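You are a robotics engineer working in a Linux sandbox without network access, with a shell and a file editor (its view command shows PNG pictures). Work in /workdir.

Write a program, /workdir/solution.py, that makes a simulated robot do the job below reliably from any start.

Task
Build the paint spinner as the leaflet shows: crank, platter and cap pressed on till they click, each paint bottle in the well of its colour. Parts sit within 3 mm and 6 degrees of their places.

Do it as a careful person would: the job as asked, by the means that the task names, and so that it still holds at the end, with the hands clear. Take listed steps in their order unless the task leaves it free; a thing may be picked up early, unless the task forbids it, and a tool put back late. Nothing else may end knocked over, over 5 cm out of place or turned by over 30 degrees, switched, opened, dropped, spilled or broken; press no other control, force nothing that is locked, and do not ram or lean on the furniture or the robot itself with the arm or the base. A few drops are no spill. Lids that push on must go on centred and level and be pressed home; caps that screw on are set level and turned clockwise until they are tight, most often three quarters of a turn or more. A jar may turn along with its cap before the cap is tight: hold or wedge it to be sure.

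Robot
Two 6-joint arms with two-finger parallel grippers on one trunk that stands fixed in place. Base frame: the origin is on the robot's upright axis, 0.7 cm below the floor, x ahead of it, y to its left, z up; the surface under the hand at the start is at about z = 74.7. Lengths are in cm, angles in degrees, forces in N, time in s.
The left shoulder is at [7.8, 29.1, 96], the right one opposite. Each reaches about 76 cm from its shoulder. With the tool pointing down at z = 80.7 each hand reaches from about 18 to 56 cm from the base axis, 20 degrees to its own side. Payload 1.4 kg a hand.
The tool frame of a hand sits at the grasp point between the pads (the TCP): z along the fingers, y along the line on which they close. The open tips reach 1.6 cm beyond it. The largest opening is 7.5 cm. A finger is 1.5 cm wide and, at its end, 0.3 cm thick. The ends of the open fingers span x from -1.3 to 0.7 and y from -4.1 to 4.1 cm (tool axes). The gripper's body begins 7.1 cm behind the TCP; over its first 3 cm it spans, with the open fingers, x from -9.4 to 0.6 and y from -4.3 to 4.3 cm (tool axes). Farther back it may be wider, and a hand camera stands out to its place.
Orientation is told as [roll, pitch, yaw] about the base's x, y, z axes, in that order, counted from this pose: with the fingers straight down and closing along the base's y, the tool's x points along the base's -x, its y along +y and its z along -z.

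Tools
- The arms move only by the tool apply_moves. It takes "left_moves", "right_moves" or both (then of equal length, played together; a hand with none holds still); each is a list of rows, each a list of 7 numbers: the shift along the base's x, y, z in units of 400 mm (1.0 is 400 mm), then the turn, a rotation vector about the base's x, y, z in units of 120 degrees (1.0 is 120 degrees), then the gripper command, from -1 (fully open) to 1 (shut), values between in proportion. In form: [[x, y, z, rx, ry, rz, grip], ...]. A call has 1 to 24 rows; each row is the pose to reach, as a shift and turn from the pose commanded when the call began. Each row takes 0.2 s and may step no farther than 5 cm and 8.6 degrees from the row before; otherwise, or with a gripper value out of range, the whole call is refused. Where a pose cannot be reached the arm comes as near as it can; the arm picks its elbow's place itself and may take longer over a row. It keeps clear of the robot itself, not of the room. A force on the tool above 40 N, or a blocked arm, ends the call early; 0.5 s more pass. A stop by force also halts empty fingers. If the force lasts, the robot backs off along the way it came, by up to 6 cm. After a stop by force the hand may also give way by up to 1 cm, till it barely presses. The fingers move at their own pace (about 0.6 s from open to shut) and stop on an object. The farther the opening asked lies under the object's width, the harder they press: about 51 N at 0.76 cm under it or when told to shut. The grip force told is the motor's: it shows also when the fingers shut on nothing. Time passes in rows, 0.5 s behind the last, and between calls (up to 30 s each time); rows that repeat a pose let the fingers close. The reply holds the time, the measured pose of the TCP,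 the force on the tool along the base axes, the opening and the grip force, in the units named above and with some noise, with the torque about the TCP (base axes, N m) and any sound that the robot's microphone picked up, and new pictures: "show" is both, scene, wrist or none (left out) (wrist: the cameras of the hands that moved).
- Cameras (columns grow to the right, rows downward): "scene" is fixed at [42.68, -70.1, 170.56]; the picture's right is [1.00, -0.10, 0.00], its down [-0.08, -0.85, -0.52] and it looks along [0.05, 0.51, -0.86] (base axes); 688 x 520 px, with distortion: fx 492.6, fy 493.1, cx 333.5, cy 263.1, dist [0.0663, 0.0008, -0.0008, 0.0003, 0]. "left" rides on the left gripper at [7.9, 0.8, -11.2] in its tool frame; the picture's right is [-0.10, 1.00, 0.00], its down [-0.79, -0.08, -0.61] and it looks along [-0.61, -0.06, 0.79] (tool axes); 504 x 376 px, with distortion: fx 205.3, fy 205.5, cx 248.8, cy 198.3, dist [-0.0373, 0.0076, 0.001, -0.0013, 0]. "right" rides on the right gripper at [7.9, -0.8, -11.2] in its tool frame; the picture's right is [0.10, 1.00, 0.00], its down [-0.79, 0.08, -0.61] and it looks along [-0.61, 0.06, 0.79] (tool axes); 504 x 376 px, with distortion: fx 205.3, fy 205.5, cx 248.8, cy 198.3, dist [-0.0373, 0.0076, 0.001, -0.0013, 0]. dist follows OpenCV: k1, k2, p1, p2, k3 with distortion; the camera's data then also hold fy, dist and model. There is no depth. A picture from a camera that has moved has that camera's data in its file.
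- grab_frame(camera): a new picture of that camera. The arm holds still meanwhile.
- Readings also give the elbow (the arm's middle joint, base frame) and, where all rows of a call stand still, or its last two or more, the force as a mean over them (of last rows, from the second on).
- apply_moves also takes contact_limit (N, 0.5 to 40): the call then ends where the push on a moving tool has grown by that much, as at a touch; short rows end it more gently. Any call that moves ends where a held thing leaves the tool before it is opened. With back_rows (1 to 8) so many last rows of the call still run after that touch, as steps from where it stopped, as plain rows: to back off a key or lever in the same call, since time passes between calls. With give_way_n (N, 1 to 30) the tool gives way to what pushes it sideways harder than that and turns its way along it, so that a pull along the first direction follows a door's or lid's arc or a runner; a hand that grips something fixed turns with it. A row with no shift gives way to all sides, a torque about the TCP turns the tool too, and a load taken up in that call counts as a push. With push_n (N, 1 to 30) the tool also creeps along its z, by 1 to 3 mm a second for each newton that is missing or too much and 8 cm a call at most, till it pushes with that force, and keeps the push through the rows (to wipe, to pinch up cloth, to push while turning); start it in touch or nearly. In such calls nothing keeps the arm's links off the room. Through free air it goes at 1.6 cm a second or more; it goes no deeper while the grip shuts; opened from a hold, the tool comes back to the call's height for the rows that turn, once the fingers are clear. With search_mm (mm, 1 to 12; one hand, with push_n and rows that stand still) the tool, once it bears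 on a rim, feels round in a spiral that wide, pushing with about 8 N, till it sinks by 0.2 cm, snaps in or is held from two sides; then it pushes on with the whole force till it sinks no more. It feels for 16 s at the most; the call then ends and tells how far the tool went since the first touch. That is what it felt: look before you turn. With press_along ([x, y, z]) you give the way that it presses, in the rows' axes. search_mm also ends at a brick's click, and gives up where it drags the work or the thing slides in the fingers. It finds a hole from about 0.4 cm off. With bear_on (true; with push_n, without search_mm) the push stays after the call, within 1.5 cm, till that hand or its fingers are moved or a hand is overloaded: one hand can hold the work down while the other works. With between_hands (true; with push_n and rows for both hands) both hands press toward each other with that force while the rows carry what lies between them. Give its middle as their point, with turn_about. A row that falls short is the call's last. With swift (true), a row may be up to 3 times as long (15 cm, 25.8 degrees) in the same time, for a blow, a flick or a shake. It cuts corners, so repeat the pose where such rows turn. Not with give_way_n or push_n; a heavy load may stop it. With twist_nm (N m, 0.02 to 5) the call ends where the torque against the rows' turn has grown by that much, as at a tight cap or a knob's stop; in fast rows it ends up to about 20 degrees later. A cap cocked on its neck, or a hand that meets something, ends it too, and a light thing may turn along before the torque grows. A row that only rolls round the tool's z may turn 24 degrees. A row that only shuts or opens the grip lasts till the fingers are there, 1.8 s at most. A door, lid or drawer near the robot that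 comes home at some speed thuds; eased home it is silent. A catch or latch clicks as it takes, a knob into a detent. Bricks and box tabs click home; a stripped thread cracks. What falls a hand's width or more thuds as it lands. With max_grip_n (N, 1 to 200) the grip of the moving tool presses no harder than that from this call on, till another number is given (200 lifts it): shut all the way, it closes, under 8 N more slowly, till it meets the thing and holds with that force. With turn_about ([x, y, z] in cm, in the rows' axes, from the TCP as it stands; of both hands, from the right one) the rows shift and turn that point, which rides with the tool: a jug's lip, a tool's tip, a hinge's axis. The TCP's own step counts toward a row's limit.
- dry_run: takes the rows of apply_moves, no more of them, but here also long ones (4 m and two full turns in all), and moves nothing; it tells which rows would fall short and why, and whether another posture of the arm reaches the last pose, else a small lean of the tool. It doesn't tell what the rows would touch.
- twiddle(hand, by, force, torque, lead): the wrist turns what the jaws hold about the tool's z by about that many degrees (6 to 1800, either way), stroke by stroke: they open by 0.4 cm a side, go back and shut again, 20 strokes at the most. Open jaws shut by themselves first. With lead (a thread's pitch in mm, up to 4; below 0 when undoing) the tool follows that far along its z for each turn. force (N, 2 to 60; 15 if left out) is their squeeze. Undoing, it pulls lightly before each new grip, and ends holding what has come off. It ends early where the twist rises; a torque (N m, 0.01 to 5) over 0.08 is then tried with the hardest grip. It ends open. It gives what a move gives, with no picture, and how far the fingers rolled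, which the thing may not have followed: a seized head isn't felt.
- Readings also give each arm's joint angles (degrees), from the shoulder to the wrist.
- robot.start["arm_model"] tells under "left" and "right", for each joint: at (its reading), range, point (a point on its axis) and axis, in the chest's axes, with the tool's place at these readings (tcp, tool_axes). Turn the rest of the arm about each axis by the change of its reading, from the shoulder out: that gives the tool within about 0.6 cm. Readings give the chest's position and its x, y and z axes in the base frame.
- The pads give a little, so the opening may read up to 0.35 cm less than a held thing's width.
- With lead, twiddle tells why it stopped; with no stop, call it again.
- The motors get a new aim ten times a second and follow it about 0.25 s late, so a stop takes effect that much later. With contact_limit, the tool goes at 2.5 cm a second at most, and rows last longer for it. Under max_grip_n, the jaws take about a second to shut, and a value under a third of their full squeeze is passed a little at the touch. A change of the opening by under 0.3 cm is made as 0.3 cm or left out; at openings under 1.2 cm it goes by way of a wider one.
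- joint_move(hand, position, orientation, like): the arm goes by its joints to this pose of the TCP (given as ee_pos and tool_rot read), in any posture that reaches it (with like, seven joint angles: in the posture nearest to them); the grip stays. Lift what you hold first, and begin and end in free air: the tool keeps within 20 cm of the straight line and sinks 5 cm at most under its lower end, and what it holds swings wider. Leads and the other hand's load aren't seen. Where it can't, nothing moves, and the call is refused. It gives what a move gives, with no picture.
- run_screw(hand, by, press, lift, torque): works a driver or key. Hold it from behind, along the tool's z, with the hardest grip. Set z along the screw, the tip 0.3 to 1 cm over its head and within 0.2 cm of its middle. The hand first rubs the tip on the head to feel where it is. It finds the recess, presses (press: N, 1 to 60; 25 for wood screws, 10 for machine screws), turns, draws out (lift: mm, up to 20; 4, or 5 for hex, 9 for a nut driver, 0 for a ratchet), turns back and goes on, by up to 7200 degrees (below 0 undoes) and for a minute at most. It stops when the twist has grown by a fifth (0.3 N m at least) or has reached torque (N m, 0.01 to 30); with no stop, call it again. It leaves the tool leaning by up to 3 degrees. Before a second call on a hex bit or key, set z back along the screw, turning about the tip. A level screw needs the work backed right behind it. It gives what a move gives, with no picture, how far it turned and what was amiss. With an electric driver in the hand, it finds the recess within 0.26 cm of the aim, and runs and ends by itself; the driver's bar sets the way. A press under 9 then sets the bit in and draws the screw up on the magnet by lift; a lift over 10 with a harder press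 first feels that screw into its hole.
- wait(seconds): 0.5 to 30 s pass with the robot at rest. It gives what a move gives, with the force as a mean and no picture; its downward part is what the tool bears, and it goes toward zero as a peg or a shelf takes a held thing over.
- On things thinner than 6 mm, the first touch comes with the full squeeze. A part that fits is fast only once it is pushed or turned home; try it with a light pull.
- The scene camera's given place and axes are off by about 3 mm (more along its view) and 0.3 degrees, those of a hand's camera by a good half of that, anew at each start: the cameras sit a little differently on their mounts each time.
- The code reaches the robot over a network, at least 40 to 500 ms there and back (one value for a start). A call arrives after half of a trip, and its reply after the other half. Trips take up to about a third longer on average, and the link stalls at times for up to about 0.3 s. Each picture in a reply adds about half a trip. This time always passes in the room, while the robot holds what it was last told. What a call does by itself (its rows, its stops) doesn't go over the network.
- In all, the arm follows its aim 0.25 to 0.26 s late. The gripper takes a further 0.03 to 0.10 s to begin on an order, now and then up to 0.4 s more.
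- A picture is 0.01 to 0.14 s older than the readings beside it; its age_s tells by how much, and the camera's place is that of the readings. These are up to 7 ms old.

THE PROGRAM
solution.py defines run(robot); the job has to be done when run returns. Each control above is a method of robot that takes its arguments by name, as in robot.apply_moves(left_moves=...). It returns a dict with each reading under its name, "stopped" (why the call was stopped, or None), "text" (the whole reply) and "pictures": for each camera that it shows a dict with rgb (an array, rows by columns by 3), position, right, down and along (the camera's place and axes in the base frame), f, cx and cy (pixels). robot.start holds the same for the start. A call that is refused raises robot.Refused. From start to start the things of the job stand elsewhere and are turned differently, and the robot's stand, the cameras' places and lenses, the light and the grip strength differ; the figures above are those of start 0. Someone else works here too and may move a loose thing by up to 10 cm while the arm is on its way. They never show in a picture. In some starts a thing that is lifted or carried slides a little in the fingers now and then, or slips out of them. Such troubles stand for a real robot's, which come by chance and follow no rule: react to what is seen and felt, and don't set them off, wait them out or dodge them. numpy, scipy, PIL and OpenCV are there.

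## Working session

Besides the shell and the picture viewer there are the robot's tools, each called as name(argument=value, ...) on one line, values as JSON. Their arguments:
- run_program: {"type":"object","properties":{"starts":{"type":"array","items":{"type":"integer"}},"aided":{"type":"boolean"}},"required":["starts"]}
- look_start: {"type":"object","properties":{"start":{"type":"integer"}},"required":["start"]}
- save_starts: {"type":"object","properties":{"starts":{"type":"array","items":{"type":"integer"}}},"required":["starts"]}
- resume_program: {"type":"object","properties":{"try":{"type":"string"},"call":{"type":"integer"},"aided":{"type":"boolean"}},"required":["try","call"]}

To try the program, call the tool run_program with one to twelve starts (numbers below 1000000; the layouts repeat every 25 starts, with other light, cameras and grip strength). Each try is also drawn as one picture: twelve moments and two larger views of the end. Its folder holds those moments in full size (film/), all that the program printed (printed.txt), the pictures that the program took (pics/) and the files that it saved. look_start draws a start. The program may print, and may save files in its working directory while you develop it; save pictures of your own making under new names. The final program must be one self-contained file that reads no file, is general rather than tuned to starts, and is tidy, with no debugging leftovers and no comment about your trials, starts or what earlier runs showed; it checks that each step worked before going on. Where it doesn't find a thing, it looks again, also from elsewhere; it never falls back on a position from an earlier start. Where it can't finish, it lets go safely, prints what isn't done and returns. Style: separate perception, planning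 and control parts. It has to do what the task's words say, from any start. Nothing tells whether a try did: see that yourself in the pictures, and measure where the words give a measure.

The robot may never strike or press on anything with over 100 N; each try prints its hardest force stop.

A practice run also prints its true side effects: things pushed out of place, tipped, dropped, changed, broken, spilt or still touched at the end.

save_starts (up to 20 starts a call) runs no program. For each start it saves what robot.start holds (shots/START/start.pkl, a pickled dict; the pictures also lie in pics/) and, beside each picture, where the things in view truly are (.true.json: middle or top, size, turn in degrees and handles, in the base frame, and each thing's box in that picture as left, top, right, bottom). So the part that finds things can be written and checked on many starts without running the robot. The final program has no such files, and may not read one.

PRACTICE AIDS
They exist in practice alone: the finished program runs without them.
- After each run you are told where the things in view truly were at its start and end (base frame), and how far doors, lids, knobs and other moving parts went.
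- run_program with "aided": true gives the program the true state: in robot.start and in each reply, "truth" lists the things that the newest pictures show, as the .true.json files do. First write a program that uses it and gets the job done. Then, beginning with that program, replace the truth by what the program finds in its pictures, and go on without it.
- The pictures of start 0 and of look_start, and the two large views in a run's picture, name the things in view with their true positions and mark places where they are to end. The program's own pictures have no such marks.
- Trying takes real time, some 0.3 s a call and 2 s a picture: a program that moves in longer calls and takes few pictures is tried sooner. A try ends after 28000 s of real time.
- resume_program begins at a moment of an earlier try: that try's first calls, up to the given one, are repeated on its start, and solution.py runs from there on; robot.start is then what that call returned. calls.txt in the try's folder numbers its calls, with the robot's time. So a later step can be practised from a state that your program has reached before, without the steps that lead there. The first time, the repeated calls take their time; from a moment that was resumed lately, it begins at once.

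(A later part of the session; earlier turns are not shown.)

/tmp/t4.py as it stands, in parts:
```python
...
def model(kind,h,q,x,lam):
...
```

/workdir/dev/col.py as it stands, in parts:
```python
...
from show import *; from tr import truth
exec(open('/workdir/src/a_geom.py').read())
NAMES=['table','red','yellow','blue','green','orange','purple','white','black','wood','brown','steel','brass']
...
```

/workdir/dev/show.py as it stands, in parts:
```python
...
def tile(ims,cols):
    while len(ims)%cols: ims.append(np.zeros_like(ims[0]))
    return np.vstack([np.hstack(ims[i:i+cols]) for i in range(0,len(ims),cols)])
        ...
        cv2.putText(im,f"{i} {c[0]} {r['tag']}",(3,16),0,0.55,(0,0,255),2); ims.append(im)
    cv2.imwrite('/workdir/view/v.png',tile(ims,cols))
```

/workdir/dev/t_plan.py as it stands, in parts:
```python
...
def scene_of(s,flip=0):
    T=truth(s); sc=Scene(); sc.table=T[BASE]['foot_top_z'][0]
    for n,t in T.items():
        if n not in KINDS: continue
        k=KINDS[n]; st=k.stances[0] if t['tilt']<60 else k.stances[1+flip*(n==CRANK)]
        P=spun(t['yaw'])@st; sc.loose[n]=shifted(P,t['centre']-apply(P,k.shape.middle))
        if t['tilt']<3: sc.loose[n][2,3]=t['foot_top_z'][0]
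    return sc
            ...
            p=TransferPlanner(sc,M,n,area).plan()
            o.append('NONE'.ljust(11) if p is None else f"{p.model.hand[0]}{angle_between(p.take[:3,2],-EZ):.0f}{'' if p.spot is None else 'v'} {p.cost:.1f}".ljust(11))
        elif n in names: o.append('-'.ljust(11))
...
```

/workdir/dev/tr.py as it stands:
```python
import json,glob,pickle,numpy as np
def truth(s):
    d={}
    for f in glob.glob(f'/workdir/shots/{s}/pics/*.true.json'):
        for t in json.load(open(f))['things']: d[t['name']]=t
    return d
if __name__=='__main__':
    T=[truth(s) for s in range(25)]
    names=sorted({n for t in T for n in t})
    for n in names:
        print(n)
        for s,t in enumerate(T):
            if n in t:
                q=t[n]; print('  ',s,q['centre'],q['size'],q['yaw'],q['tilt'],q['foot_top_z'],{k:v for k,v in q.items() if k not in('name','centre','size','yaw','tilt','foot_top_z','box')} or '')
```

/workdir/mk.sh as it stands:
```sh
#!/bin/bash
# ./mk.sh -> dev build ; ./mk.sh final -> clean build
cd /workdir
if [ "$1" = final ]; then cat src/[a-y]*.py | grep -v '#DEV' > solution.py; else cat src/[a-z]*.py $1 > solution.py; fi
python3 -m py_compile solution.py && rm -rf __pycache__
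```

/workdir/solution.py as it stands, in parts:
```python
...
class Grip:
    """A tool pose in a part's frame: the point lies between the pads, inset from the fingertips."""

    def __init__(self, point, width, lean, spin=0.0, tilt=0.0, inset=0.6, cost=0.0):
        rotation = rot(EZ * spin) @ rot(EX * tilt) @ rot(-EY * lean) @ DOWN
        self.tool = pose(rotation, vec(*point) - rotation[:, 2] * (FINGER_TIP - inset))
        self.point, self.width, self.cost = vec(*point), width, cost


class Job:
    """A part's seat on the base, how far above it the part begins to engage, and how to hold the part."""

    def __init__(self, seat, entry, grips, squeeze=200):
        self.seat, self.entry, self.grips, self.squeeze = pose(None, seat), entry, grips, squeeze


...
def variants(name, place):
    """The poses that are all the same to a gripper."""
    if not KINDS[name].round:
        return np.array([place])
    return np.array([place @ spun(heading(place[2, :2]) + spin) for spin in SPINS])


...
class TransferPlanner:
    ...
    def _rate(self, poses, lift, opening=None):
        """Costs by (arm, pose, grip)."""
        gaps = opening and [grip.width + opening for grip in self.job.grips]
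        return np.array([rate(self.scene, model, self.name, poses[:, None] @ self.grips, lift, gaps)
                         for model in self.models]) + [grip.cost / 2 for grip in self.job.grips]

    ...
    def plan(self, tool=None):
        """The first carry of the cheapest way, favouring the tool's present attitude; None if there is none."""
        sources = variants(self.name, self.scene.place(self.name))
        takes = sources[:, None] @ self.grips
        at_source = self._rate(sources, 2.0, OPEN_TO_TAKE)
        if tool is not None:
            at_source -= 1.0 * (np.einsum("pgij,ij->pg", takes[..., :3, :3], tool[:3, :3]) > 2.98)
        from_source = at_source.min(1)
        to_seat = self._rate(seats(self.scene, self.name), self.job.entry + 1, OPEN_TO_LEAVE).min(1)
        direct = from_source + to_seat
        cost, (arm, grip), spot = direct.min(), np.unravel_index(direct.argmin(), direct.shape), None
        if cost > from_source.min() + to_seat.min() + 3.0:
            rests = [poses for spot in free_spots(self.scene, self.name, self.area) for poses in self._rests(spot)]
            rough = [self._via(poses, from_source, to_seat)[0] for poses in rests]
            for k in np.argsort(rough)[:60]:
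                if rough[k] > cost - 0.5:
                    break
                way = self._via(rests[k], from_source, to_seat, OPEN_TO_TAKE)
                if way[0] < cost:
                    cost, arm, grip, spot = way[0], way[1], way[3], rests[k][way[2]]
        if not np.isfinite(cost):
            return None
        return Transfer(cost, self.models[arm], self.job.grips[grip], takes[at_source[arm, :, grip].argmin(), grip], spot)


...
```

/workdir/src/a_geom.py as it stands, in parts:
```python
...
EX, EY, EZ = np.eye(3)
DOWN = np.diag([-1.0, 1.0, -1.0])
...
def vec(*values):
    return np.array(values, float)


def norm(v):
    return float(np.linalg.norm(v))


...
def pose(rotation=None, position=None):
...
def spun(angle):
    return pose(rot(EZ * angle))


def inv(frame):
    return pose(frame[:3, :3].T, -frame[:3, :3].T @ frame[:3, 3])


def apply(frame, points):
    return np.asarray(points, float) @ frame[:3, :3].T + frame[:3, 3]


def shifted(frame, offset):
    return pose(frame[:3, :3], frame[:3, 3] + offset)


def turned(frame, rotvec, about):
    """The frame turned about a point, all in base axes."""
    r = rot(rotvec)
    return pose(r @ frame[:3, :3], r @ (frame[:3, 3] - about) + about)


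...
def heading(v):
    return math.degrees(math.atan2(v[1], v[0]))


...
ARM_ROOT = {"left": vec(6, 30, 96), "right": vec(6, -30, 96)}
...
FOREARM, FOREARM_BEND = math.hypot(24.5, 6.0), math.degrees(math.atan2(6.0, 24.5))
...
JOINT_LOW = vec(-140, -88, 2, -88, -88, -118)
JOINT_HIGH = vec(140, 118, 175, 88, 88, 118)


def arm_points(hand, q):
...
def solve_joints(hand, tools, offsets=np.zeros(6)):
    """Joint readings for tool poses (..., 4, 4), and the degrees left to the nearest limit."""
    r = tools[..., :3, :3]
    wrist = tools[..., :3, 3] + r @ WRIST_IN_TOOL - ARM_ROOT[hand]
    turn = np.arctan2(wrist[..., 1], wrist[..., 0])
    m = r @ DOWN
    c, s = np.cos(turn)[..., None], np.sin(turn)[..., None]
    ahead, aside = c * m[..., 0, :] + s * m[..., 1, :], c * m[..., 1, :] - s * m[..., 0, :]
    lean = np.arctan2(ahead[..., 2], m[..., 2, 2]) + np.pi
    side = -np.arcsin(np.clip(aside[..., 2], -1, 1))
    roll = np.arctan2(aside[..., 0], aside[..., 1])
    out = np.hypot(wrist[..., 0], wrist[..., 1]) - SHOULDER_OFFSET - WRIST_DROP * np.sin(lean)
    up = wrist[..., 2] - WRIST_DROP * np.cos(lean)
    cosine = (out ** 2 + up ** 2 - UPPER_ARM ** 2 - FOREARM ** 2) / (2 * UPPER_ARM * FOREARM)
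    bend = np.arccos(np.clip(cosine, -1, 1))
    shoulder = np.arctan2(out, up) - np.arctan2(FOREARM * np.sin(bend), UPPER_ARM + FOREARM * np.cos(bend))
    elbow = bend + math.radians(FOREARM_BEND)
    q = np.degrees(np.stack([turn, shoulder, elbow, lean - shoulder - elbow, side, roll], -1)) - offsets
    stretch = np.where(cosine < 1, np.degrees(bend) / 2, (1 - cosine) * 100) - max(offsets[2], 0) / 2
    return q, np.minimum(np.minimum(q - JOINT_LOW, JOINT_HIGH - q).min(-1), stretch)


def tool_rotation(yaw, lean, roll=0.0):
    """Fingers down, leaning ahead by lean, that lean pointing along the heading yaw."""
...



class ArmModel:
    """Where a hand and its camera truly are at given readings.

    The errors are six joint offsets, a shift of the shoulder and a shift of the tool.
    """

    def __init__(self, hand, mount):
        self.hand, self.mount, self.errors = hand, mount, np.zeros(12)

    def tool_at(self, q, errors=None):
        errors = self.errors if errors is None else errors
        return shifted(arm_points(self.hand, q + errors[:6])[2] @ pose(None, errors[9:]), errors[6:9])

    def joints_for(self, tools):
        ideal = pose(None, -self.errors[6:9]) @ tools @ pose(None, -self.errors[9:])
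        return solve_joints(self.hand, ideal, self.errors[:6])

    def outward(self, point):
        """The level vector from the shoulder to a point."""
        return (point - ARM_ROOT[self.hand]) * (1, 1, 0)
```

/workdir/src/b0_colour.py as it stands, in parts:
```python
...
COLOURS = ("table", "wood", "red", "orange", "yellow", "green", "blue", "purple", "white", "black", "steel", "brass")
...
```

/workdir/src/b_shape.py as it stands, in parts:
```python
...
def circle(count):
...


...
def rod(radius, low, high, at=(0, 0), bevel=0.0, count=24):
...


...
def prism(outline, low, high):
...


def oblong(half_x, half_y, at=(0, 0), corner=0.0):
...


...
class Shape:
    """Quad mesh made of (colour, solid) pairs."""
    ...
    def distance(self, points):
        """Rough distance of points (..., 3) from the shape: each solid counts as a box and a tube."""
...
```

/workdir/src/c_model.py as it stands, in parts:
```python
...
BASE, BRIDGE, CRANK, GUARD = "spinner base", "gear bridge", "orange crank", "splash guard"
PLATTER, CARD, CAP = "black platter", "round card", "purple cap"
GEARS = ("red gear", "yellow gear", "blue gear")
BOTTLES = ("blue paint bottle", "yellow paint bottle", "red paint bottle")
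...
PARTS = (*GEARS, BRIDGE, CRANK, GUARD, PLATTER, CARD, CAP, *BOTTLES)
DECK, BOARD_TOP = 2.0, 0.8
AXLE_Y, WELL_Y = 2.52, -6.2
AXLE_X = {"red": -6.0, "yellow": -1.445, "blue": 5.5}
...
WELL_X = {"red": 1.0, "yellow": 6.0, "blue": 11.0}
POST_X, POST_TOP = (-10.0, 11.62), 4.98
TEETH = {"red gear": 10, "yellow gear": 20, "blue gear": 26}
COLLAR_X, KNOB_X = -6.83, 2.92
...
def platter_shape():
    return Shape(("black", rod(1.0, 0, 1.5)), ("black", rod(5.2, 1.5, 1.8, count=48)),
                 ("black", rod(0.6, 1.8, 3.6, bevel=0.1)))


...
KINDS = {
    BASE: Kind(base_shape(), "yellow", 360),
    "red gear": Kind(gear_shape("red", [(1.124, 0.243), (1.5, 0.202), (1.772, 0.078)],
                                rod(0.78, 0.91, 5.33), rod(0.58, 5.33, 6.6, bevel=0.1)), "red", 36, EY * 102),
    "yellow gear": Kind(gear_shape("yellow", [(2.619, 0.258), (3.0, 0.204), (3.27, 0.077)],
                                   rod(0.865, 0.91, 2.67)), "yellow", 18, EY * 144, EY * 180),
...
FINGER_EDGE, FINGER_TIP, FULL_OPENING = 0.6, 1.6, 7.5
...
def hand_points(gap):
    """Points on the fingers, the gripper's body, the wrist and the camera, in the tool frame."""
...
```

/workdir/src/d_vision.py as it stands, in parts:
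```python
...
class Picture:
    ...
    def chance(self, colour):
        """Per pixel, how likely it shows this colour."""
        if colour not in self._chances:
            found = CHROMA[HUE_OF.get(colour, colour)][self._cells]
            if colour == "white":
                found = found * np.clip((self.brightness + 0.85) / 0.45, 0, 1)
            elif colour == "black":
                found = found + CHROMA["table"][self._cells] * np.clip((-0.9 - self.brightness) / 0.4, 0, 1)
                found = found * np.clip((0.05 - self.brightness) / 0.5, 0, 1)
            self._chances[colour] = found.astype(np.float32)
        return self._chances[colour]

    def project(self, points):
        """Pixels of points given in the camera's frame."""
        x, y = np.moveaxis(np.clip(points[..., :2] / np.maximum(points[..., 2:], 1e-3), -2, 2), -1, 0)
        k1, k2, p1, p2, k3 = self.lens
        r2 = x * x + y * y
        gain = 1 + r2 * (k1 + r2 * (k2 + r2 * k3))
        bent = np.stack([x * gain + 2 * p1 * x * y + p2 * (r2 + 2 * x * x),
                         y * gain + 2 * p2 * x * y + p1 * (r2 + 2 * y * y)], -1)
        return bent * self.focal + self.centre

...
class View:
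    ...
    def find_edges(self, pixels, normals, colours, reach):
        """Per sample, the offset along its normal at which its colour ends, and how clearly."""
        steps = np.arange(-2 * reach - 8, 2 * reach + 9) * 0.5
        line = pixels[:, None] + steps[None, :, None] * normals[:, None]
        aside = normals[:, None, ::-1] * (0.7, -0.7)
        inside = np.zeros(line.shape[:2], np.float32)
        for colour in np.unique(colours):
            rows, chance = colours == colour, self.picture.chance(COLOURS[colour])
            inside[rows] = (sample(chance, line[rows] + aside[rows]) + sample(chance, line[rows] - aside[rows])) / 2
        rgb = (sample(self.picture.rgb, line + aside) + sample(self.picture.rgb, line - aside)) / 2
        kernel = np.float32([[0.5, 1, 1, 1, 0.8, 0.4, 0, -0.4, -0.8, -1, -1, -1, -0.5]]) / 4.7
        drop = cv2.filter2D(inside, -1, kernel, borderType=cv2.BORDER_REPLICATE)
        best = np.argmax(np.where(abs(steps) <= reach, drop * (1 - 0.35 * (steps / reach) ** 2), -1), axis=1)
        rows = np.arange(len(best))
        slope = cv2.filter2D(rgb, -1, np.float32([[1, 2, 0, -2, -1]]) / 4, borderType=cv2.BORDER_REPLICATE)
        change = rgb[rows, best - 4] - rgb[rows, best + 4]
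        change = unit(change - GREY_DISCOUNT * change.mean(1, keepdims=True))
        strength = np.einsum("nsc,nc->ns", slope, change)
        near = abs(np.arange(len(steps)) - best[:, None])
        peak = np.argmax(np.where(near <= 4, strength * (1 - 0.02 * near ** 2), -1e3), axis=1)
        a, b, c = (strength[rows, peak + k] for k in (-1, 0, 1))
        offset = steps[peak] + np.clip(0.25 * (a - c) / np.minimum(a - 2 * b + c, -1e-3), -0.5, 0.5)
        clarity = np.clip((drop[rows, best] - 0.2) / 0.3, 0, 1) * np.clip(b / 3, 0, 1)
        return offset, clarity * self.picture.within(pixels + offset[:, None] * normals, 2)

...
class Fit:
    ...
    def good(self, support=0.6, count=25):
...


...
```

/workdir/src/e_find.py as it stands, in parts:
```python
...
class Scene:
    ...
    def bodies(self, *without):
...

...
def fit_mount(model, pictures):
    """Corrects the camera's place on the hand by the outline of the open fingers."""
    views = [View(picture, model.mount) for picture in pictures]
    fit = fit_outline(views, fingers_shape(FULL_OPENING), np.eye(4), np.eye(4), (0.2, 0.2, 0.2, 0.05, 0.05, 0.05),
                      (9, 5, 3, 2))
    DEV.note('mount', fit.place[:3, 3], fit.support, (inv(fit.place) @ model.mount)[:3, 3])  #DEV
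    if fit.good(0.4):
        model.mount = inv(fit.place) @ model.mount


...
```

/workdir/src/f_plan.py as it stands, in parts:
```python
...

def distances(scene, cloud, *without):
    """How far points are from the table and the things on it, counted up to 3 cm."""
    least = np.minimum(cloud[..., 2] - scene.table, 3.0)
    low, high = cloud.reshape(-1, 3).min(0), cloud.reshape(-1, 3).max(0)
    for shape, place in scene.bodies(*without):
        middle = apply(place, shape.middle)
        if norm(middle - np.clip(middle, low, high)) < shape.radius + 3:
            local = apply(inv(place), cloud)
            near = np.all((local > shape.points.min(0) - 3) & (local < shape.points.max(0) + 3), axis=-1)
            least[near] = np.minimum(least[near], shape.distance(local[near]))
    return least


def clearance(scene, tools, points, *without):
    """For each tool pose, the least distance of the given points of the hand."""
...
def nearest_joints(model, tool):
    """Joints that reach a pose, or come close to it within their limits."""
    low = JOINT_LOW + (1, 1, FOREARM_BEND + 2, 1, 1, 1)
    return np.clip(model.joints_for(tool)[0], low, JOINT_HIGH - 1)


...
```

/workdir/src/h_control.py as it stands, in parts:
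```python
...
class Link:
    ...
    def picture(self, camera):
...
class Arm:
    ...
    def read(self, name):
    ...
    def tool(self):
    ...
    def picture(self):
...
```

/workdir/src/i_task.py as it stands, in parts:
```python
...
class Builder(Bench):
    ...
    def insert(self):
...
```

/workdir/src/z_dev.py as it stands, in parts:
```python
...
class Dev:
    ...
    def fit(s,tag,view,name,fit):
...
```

```bash
cd /workdir && python3 - <<'E'
import re
def sub(f,a,b):
    s=open(f).read(); assert s.count(a)==1,(f,a,s.count(a)); open(f,'w').write(s.replace(a,b))
f='src/a_geom.py'
sub(f,'''JOINT_HIGH = vec(140, 118, 175, 88, 88, 118)
''','''JOINT_HIGH = vec(140, 118, 175, 88, 88, 118)
LEAST_BEND = 9.0
''')
sub(f,'''    """Joint readings for tool poses (..., 4, 4), and the degrees left to the nearest limit."""''','''    """Joint readings for tool poses (..., 4, 4), and the degrees left to a straight elbow."""''')
sub(f,'''    bend = np.arccos(np.clip(cosine, -1, 1))
''','''    least = math.radians(LEAST_BEND + max(offsets[2], 0))
    bend = np.arccos(np.clip(cosine, -1, math.cos(least)))
''')
sub(f,'''    stretch = np.where(cosine < 1, np.degrees(bend) / 2, (1 - cosine) * 100) - max(offsets[2], 0) / 2
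    return q, np.minimum(np.minimum(q - JOINT_LOW, JOINT_HIGH - q).min(-1), stretch)
''','''    return q, np.degrees(bend - least)
''')
sub(f,'''@ DOWN



class ArmModel''','''@ DOWN


class ArmModel''')
sub(f,'''        ideal = pose(None, -self.errors[6:9]) @ tools @ pose(None, -self.errors[9:])
        return solve_joints(self.hand, ideal, self.errors[:6])
''','''        """Joint readings for true tool poses, and the degrees left to the nearest limit."""
        ideal = pose(None, -self.errors[6:9]) @ tools @ pose(None, -self.errors[9:])
        q, bend = solve_joints(self.hand, ideal, self.errors[:6])
        bend = np.minimum(bend, solve_joints(self.hand, tools)[1])
        return q, np.minimum(np.minimum(q - JOINT_LOW, JOINT_HIGH - q).min(-1), 0.7 * bend)
''')
f='src/f_plan.py'
sub(f,'''

def distances(scene, cloud, *without):
    """How far points are from the table and the things on it, counted up to 3 cm."""
    least = np.minimum(cloud[..., 2] - scene.table, 3.0)
    low, high = cloud.reshape(-1, 3).min(0), cloud.reshape(-1, 3).max(0)
    for shape, place in scene.bodies(*without):
        middle = apply(place, shape.middle)
        if norm(middle - np.clip(middle, low, high)) < shape.radius + 3:
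            local = apply(inv(place), cloud)
            near = np.all((local > shape.points.min(0) - 3) & (local < shape.points.max(0) + 3), axis=-1)
            least[near] = np.minimum(least[near], shape.distance(local[near]))
    return least
''','''TRUNK = Shape(("black", prism(oblong(17.5, 43), 0, 86)), *[("black", rod(6, 86, 102, root[:2])) for root in ARM_ROOT.values()])


def distances(scene, cloud, *without):
    """How far points are from the table, the trunk and the things, up to 2 cm; under a thing there is no room."""
    flat = cloud.reshape(-1, 3)
    least = np.minimum(flat[:, 2] - scene.table, 2.0)
    x, y, z = np.ascontiguousarray(flat.T)
    for shape, place in scene.bodies(*without) + [(TRUNK, np.eye(4))]:
        corners = apply(place, shape.points)
        low, high = corners.min(0) - 2, corners.max(0) + 2
        near = np.flatnonzero((x > low[0]) & (x < high[0]) & (y > low[1]) & (y < high[1]) & (z < high[2]))
        local = apply(inv(place), flat[near])
        if place[2, 2] > 0.9:
            local[:, 2] = np.maximum(local[:, 2], 0.07)
        least[near] = np.minimum(least[near], shape.distance(local))
    return least.reshape(cloud.shape[:-1])
''')
sub(f,'''    low = JOINT_LOW + (1, 1, FOREARM_BEND + 2, 1, 1, 1)
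    return np.clip(model.joints_for(tool)[0], low, JOINT_HIGH - 1)''','''    return np.clip(model.joints_for(tool)[0], JOINT_LOW + 1, JOINT_HIGH - 1)''')
f='src/d_vision.py'
sub(f,'''                found = found * np.clip((self.brightness + 0.85) / 0.45, 0, 1)''','''                found = found * np.clip((self.brightness + 0.95) / 0.45, 0, 1)''')
sub(f,'''    def project(self, points):''','''    def depth_of(self, colour):
        """Like chance, but black goes on growing with darkness, so that it stands out against shaded white."""
        if colour != "black":
            return self.chance(colour)
        return self.chance(colour) * np.clip(0.55 - self.brightness, 1, 2.2)

    def project(self, points):''')
sub(f,"self.picture.chance(COLOURS[colour])\n            inside","self.picture.depth_of(COLOURS[colour])\n            inside")
f='src/e_find.py'
sub(f,"(0.2, 0.2, 0.2, 0.05, 0.05, 0.05),\n                      (9, 5, 3, 2))","(0.3, 0.3, 0.3, 0.05, 0.05, 0.05),\n                      (12, 7, 4, 3, 2))")
sub(f,"if fit.good(0.4):","if fit.good(0.25):")
sub('src/c_model.py','rod(0.6, 1.8, 3.6, bevel=0.1)','rod(0.58, 1.8, 3.6, bevel=0.1)')
E
cat > dev/ed.py <<'E'
def sub(f,a,b):
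    f='/workdir/src/'+f if '/' not in f else f
    s=open(f).read(); assert s.count(a)==1,(f,a[:60],s.count(a)); open(f,'w').write(s.replace(a,b))
def cut(f,a,b,new):
    """replace from marker a up to (not including) marker b"""
    f='/workdir/src/'+f if '/' not in f else f
    s=open(f).read(); assert s.count(a)==1,(f,a,s.count(a)); i=s.index(a); j=s.index(b,i+1) if b else len(s); open(f,'w').write(s[:i]+new+s[j:])
E
cat > src/g_grasp.py <<'E'


# =====================================================================
# Planning: grips, and ways from where a part lies to its seat
# =====================================================================

class Grip:
    """A tool pose in a part's frame: the point lies between the pads, inset from the fingertips."""

    def __init__(self, point, width, lean, spin=0.0, tilt=0.0, inset=0.6, cost=0.0, room=1.8):
        rotation = tool_rotation(spin, lean, tilt)
        self.tool = pose(rotation, vec(*point) - rotation[:, 2] * (FINGER_TIP - inset))
        self.point, self.width, self.cost, self.opening = vec(*point), width, cost, width + room


class Job:
    """A part's seat on the base, how far above it the part begins to engage, and how to hold the part."""

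    squeeze = 200  # the most grip force, N
    room = 1.2  # how much the fingers open to let go
    standoff = 0.0  # how far the hand goes along its fingers to reach or leave the part
    lifted = laid = np.eye(4)  # how the part is tipped as it is taken and as it is laid down
    centred = True  # whether the grip is on the part's axis, so that it can be pushed in the grip
    snaps = False

    def __init__(self, seat, entry, grips, **traits):
        self.seat, self.entry, self.grips = pose(None, seat), entry, grips
        vars(self).update(traits)

    def hover(self, tools, lift):
        return pose(None, EZ * lift) @ tools @ pose(None, -EZ * self.standoff)


LEANS = (-45, -40, -20, -10, 0, 10, 18, 25, 30, 35, 40, 45, 50, 55, 60, 65, 70, 80, 90, 100, 110, 120, 130)


def shaft_grips(height, width, cost=0.0, **options):
    return [Grip((0, 0, height), width, lean, cost=cost + extra, room=room, **options)
            for lean in LEANS for room, extra in ((1.8, 0), (0.9, 2.5))]


def bridge_grips(x, inset, cost):
    return [Grip((x, 0, 0.28), 4.96, lean, spin, tilt, inset + abs(tilt) * 0.02, cost + (tilt / 8) ** 2)
            for lean in range(-20, 46, 5) for spin in (0, 180) for tilt in (-12, -6, 0, 6, 12)]


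def on_axle(colour, height):
    return vec(AXLE_X[colour], AXLE_Y, height)


def tipped(angle, radius):
    """A pose with its +x side raised, hinged at a radius on its -x side."""
    return turned(np.eye(4), -EY * angle, -EX * radius)


JOBS = {
    "red gear": Job(on_axle("red", 2.1), 4.0, shaft_grips(3.0, 1.56) + shaft_grips(4.5, 1.56, 1.0)),
    "yellow gear": Job(on_axle("yellow", 2.1), 2.4, shaft_grips(2.05, 1.73)),
    "blue gear": Job(on_axle("blue", 2.1), 4.0, shaft_grips(2.6, 1.76) + shaft_grips(3.6, 1.76, 1.0)),
    BRIDGE: Job(vec(np.mean(POST_X), AXLE_Y, POST_TOP), 3.75,
                bridge_grips(-1, 0.7, 0) + bridge_grips(8.5, 0.7, 3) + bridge_grips(-1, 0.2, 4), centred=False),
    CRANK: Job(on_axle("blue", 6.43), 1.5,
               [Grip((KNOB_X, 0, 3.3), 1.6, lean, side + spin, inset=0.45, cost=extra + (spin / 25) ** 2, room=room)
                for lean in LEANS[12:] for side in (90, 270) for spin in (-30, -15, 0, 15, 30)
                for room, extra in ((1.6, 0), (0.8, 2.5))], centred=False, snaps=True),
    GUARD: Job(on_axle("red", 5.55), 3.15,
               [Grip((0, side * 6.7, 3.0), 0.3, lean, 0, -side * 4.4, cost=((lean - 23) / 25) ** 2)
                for lean in range(0, 56, 5) for side in (1, -1)], centred=False),
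    PLATTER: Job(on_axle("red", 7.43), 1.3, shaft_grips(2.9, 1.16), snaps=True),
    CARD: Job(on_axle("red", 9.23), 1.0,
              [Grip((4.2, 0, 0.07), 0.15, lean, side * 90, side * 90, 0.7, (lean / 20) ** 2, 5.3)
               for lean in (-30, -20, -10, 0, 10, 20) for side in (1, -1)],
              room=0.7, standoff=2.8, lifted=tipped(17, 1.5), laid=tipped(13.5, 5), centred=False),
    CAP: Job(on_axle("red", 9.38), 1.65, shaft_grips(1.4, 2.56), snaps=True),
    **{name: Job(vec(WELL_X[KINDS[name].colour], WELL_Y, DECK), 1.65,
                 shaft_grips(4.4, 3.02) + shaft_grips(6.4, 1.82, 2.0, inset=0.45), squeeze=20) for name in BOTTLES},
}
SPINS = np.arange(0, 360, 10)
HOVER, REGRIP_COST = 5.5, 3.0


def variants(name, place):
    """The poses that are all the same to a gripper."""
    if not KINDS[name].round:
        return np.array([place])
    return np.array([place @ spun(heading(place[2, :2]) + spin) for spin in SPINS])


def shortfall(value, wanted):
    return np.clip(1 - value / wanted, 0, None) ** 2


def rate(scene, model, name, tools, lift, gaps):
    """The cost of tool poses at a part, with the fingers open by the gaps: infinite if out of reach or in collision."""
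    job, cost = JOBS[name], np.full(tools.shape[:-2], np.inf)
    sane = (tools[..., 2, 2] < -0.15) & (abs(tools[..., 2, 1] ** 2 - 0.6) > 0.2)
    tools, gaps = tools[sane], np.broadcast_to(gaps, cost.shape)[sane]
    q, margin = model.joints_for(tools)
    margin = np.minimum(margin, model.joints_for(job.hover(tools, lift))[1] + 2)
    slant, level = np.degrees(np.arccos(np.clip(-tools[:, 2, 2], -1, 1))), tools[:, 2, 1] ** 2
    found = 4 * shortfall(margin, 16) + ((slant - 10) / 40) ** 2 + 10 * level * (1 - level)
    found += np.where(margin < 3, np.inf, 0.3 * (q[:, 5] / 90) ** 2 + 0.2 * (q[:, 4] / 45) ** 2)
    for gap in np.unique(gaps[np.isfinite(found)]):
        points = hand_points(gap)
        if job.standoff:
            points = np.concatenate([points, points - EZ * job.standoff])
        for group, wanted, weight in ((points[:, 2] > -0.5, 0.6, 4), (points[:, 2] <= -0.5, 1.4, 6)):
            rows = np.isfinite(found) & (gaps == gap)
            room = clearance(scene, tools[rows], points[group], name)
            found[rows] += np.where(room < 0, np.inf, weight * shortfall(room, wanted))
    cost[sane] = found
    return cost


def free_spots(scene, name, area):
    """Level, empty places within the area of the kit where a part can be put down, the roomiest first."""
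    radius, spots = KINDS[name].shape.radius + 0.5, []
    grid = np.moveaxis(np.mgrid[20:70, -62:63, 0:1][..., 0], 0, -1).astype(float)
    inside = cv2.fillConvexPoly(np.zeros(grid.shape[:2], np.uint8), np.int32(area[:, 0, ::-1] - grid[0, 0, 1::-1]), 1)
    for level in (scene.table, scene.table + BOARD_TOP):
        flat = inside * (abs(distances(scene, grid + EZ * (level + 0.7), name) - 0.7) < 0.25)
        room = cv2.distanceTransform(np.pad(flat, 1), cv2.DIST_L2, 5)[1:-1, 1:-1]
        spots += zip(np.minimum(room, radius + 3)[room > radius], grid[room > radius] + EZ * level)
    chosen = []
    for _, spot in sorted(spots, key=lambda entry: -entry[0]):
        if all(norm(spot - other) > 5 for other in chosen):
            chosen.append(spot)
    return chosen[:40]


def rest_poses(name, spot):
    """The ways in which a part can be left at a spot."""
    kind, poses = KINDS[name], []
    for stance in kind.stances:
        middle = apply(stance, kind.shape.middle) * (1, 1, 0)
        upright = stance[2, 2] > 0.99
        if stance[2, 2] > -0.5 and not (upright and name == CRANK):
            spins = [0] if upright and kind.round else range(0, 360, 20)
            poses += [shifted(spun(spin) @ shifted(stance, -middle), spot) for spin in spins]
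    return poses


class Transfer:
    """One carry: an arm takes the part at its source with a grip, for its seat or for a rest on the way."""

    def __init__(self, cost, model, grip, source, rest):
        self.cost, self.model, self.grip, self.source, self.rest = cost, model, grip, source, rest
        self.take = source @ grip.tool


class TransferPlanner:
    """Seeks the cheapest way for a part to its seat, with up to two changes of grip on the table."""

    def __init__(self, scene, models, name, area):
        self.scene, self.models, self.name, self.area = scene, models, name, area
        self.job, self.rests, self.at_rests = JOBS[name], None, None
        self.grips = [grip for grip in self.job.grips
                      if KINDS[name].shape.distance(apply(grip.tool, hand_points(grip.opening))).min() > 0.1]
        self.tools = np.array([grip.tool for grip in self.grips])
        self.openings = [grip.opening for grip in self.grips]

    def _rate(self, poses, lift, gaps):
        """Costs by (arm, pose, grip)."""
        costs = [rate(self.scene, model, self.name, poses[:, None] @ self.tools, lift, gaps) for model in self.models]
        return np.array(costs) + [grip.cost / 2 for grip in self.grips]

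    def _onward(self, costs):
        """From the costs of going straight to the seat, by (arm, grip), the least costs and the rests to go to."""
        if self.rests is None:
            self.rests = [rest for spot in free_spots(self.scene, self.name, self.area) for rest in rest_poses(self.name, spot)]
            self.at_rests = np.array([self._rate(variants(self.name, rest), HOVER, self.openings).min(1) for rest in self.rests])
        stops = np.full(costs.shape, -1)
        for _ in range(2 if self.rests else 0):
            via = self.at_rests + (self.at_rests + costs).min((1, 2), keepdims=True) + REGRIP_COST
            stops, costs = np.where(via.min(0) < costs, via.argmin(0), stops), np.minimum(costs, via.min(0))
        return costs, stops

    def _sunk(self, place):
        """How deep errors of sight put the part into what it rests on."""
        return float(np.clip(-distances(self.scene, apply(place, KINDS[self.name].shape.points), *PARTS).min(), 0, 1))

    def plan(self, tool=None):
        """The first carry of the cheapest way, favouring the tool's present attitude; None if there is none."""
        place = self.scene.place(self.name)
        sources = variants(self.name, place) @ self.job.lifted
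        at_source = self._rate(pose(None, EZ * self._sunk(place)) @ sources, 3.0, self.openings)
        if tool is not None:
            at_source -= np.einsum("pgij,ij->pg", (sources[:, None] @ self.tools)[..., :3, :3], tool[:3, :3]) > 2.98
        seats = variants(self.name, self.job.seat) if self.name != CRANK else self.job.seat @ [spun(spin) for spin in SPINS]
        leaving = [grip.width + self.job.room for grip in self.grips]
        onward = self._rate(self.scene.place(BASE) @ seats @ self.job.laid, self.job.entry + 1, leaving).min(1)
        taking, stops = at_source.min(1), np.full(onward.shape, -1)
        if (taking + onward).min() > taking.min() + onward.min() + REGRIP_COST:
            onward, stops = self._onward(onward)
        best = np.unravel_index((taking + onward).argmin(), onward.shape)
        if not np.isfinite(taking[best] + onward[best]):
            return None
        arm, grip = best
        return Transfer(taking[best] + onward[best], self.models[arm], self.grips[grip],
                        sources[at_source[arm, :, grip].argmin()], self.rests[stops[best]] if stops[best] >= 0 else None)


def seat_poses(scene, name):
    """The poses on the base in which a part can be laid; a gear's teeth must fall between those of the gear before."""
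    spins = [0] if name == BRIDGE else range(0, 360, 5)
    if name in GEARS[1:]:
        before = GEARS[GEARS.index(name) - 1]
        meshing = 180 + (180 - heading(scene.mounted[before][:3, 0]) * TEETH[before]) / TEETH[name]
        spins = meshing + np.arange(TEETH[name]) * KINDS[name].period
    return JOBS[name].seat @ [spun(spin) for spin in spins] @ JOBS[name].laid


def best_pose(scene, model, name, poses, held, width, lift):
    """The index of the pose that best suits a part as it sits in the hand; None if none is in reach."""
    cost = rate(scene, model, name, poses @ inv(held), lift, width + JOBS[name].room)
    return int(cost.argmin()) if np.isfinite(cost.min()) else None
E
./mk.sh && sed -i "s/p.spot is None/p.rest is None/" dev/t_plan.py && time python3 dev/t_plan.py | sed -E 's/ +/ /g'
```

```text
 0 r60 9.1 r35 0.9 r50 2.5 r20 4.3 r20v 7.4 l16 0.3 l18 0.1 r73 11.5 l18 0.1 r10 0.0 r18 0.1 r25 0.4 11
 1 r30 0.5 r25 0.4 r18 0.1 r25 1.0 r25 7.0 l16 0.3 l35 0.8 l73 11.2 l10 0.0 r10 0.0 r10 0.0 r25 0.4 10
 2 l25 0.4 r40 1.1 r30 0.5 r40 2.1 r20 2.7 l20 0.3 l25 0.3 r73 10.1 l25 0.4 r10 0.0 r10 0.0 r25 0.4 1
 3 l10 0.0 r30 0.6 r25 0.3 l35 1.5 r30 2.1 l16 0.3 l10 0.0 r73 10.1 l18 0.1 r30 0.5 r10 0.0 l0 0.3 1
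 4 r25 0.5 r25 0.4 r30 0.5 r25 0.9 r10v 8.9 l20 0.3 l25 0.3 r73 10.1 l25 0.3 r10 0.0 r10 0.0 r25 0.4 10
 5 r18 0.1 r30 0.6 r25 0.3 r15 0.5 NONE l20 0.3 l18 0.1 r73 10.1 l18 0.3 r10 0.0 r45 2.0 r25 0.4 1
 6 r25 0.4 NONE r10 0.0 r25 0.9 r0v 6.3 l20 0.3 l18 0.1 r73 10.3 l18 0.1 r30 0.5 r18 0.1 r25 0.4 11
 7 l35 0.8 l10 0.1 r25 0.3 l35 1.3 r25 14.4 l20 0.3 l10 0.0 r73 9.8 l10 0.0 r40 1.1 r10 0.0 r25 0.5 1
 8 l10 0.0 r45 1.5 r40 1.1 l40 2.0 r30 2.4 l20 0.3 l18 0.1 l73 10.8 l10 0.0 l10 0.0 l25 0.3 l0 0.3 1
 9 l55 5.8 r50 2.0 r40 1.1 l40 6.2 r20 3.1 l16 0.3 l10 0.0 l73 10.4 l10 0.0 r18 0.1 l10 0.1 l25 0.7 1
10 l25 0.3 r25 0.5 r40 1.1 r30 1.6 NONE l20 0.3 l25 0.3 r73 10.0 l25 0.3 r10 0.0 r10 0.0 r35 2.0 1
11 r45 1.5 r35 0.9 r30 0.5 r35 4.7 r10v 7.1 l30 0.7 l18 0.1 l73 9.8 l18 0.1 r10 0.0 r10 0.0 r25 0.4 10
12 r25 0.3 r25 0.6 r30 0.5 r20 1.0 r20 2.5 l16 0.3 l25 0.3 r73 10.1 l25 0.5 r10 0.0 r10 0.0 r25 0.5 1
13 r55 3.9 r18 0.3 r10 0.0 r20 0.7 r35 5.1 l16 0.3 l25 0.3 l73 10.9 l18 0.3 r18 0.1 r22v 9.6 r45 1.7 13
14 r35 0.9 r40 1.1 r30 0.5 r45 3.7 r35 5.8 l16 0.3 l18 0.1 r73 10.1 l18 0.1 r10 0.0 r25 0.4 r25 3.2 1
15 r37 5.4 r25 0.6 r18 0.2 r30 1.0 r35 2.2 l20 0.3 l10 0.0 r73 10.0 l49 8.5 r10 0.0 r10 0.0 r45 1.8 19
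16 r30 0.5 r25 0.5 r40 1.1 r30 1.1 l10v 5.6 l16 0.3 l10 0.0 l73 13.5 l10 0.2 r10 0.0 r10 0.0 r25 0.4 15
17 l30 0.5 r35 0.8 r25 0.3 r45 2.4 r30 2.0 l20 0.3 l30 0.5 r73 9.9 l30 0.5 r10 0.0 r10 0.0 r25 0.4 1
18 l45 1.6 r45 1.6 r35 0.8 l25 0.6 NONE l20 0.3 l10 0.0 r73 10.4 l10 0.0 l10 0.0 l10 0.1 r25 0.5 1
19 r25 0.3 r25 0.4 r10 0.0 r20 0.6 r20v 5.6 l16 0.3 l10 0.1 l73 10.8 l35 1.2 r10 0.0 r10 0.0 r25 0.4 12
20 l30 0.5 r50 2.2 r40 1.1 r45 9.6 r25 2.3 l35 1.2 l25 0.3 l73 10.1 l25 0.3 r18 0.1 r30 2.2 NONE 1
21 l18 0.1 r18 0.5 r18 0.1 r20 0.6 l20 3.2 l16 0.3 l25 0.3 l73 10.9 l18 0.1 r10 0.0 r14v 6.4 r25 0.4 12
22 l18 0.1 r30 0.6 r18 0.1 r35 1.4 r10 4.4 l16 0.3 l18 0.1 r73 10.1 l18 0.2 r22v 9.5 r25 0.3 r35 0.9 11
23 l25 0.3 l30 0.7 r45 1.8 l45 12.6 r35 5.3 l20 0.3 l25 0.3 l73 9.8 l25 0.3 r50 2.0 r35 0.9 l25 0.7 1
24 r25 0.5 r50 2.1 r25 0.3 r20 0.9 r10 4.4 l20 0.3 l25 0.3 r73 10.4 r25 0.3 r10 0.0 r10 0.0 r25 0.5 14
real	2m43.366s
user	2m41.165s
sys	0m0.135s
```

```bash
cd /workdir && cat > dev/top.py <<'E'
__name__='x'
exec(open('/workdir/dev/t_plan.py').read())
from show import tile
COL=dict(table=(170,200,170),wood=(90,140,190),red=(40,40,210),orange=(30,130,250),yellow=(30,220,230),green=(60,160,40),blue=(200,90,30),purple=(170,50,130),white=(250,250,250),black=(40,40,40),steel=(150,150,150),brass=(50,180,200))
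def top(sc,c,half=12,px=380,hand=None,txt=''):
    im=np.full((px,px,3),COL['table'],np.uint8); f=lambda P:np.int32(np.stack([px/2-(P[...,1]-c[1])*px/2/half,px/2-(P[...,0]-c[0])*px/2/half],-1)); L=[]
    for sh,pl in sc.bodies()+[(TRUNK,np.eye(4))]:
        P=apply(pl,sh.points); L+=[(P[a:b,2].max(),k,cv2.convexHull(f(P[a:b])),COL[COLOURS[sh.colours[a]]]) for k,(a,b) in enumerate(sh.spans)]
    for _,_,h,col in sorted(L,key=lambda l:l[0]): cv2.fillConvexPoly(im,h,col); cv2.polylines(im,[h],1,(0,0,0))
    if hand is not None:
        for p in f(hand): cv2.circle(im,tuple(map(int,p)),2,(255,0,255),-1)
    cv2.putText(im,txt,(3,15),0,.5,(0,0,255),2); return im
if len(sys.argv)>1:
  ims=[]
  for s,n in eval(sys.argv[1]):
    sc=scene_of(s,s%2); t=truth(s)[n]; print(s,t['centre'],t['yaw'],t['tilt'],np.array(t['foot_top_z'])-sc.table); ims.append(top(sc,t['centre'],txt=str(s)))
  cv2.imwrite('/workdir/view/v.png',tile(ims,3))
E
python3 dev/top.py "[(5,CRANK),(10,CRANK),(18,CRANK),(7,CRANK),(1,CRANK),(20,BOTTLES[2])]"; python3 -c "
import sys; sys.path.insert(0,'dev')
from tr import *
print(truth(6)['yellow gear'], truth(6)['spinner base'])"
```

```text
5 [61.9, -38.0, 75.1] 126.0 89 [-0.4  2.4]
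10 [36.9, -32.7, 75.4] -108.0 89 [0.4 3.1]
18 [30.7, -26.9, 75.3] -116.0 90 [-0.5  3.4]
7 [47.6, -11.1, 76.4] 63.0 89 [0.4 3.1]
1 [30.0, -29.4, 75.3] -2.0 89 [-0.4  2.3]
20 [72.9, -32.6, 74.8] 87.0 90 [-0.2  3.2]
{'name': 'yellow gear', 'centre': [77.0, -34.6, 74.6], 'size': [6.5, 6.5, 2.7], 'yaw': 60.0, 'tilt': 0, 'foot_top_z': [73.2, 75.9], 'box': [108, 280, 129, 296]} {'name': 'spinner base', 'centre': [48.6, -1.5, 76.3], 'size': [28.0, 18.0, 6.1], 'yaw': -91.0, 'tilt': 0, 'foot_top_z': [73.2, 79.3], 'box': [113, 151, 273, 236]}
```

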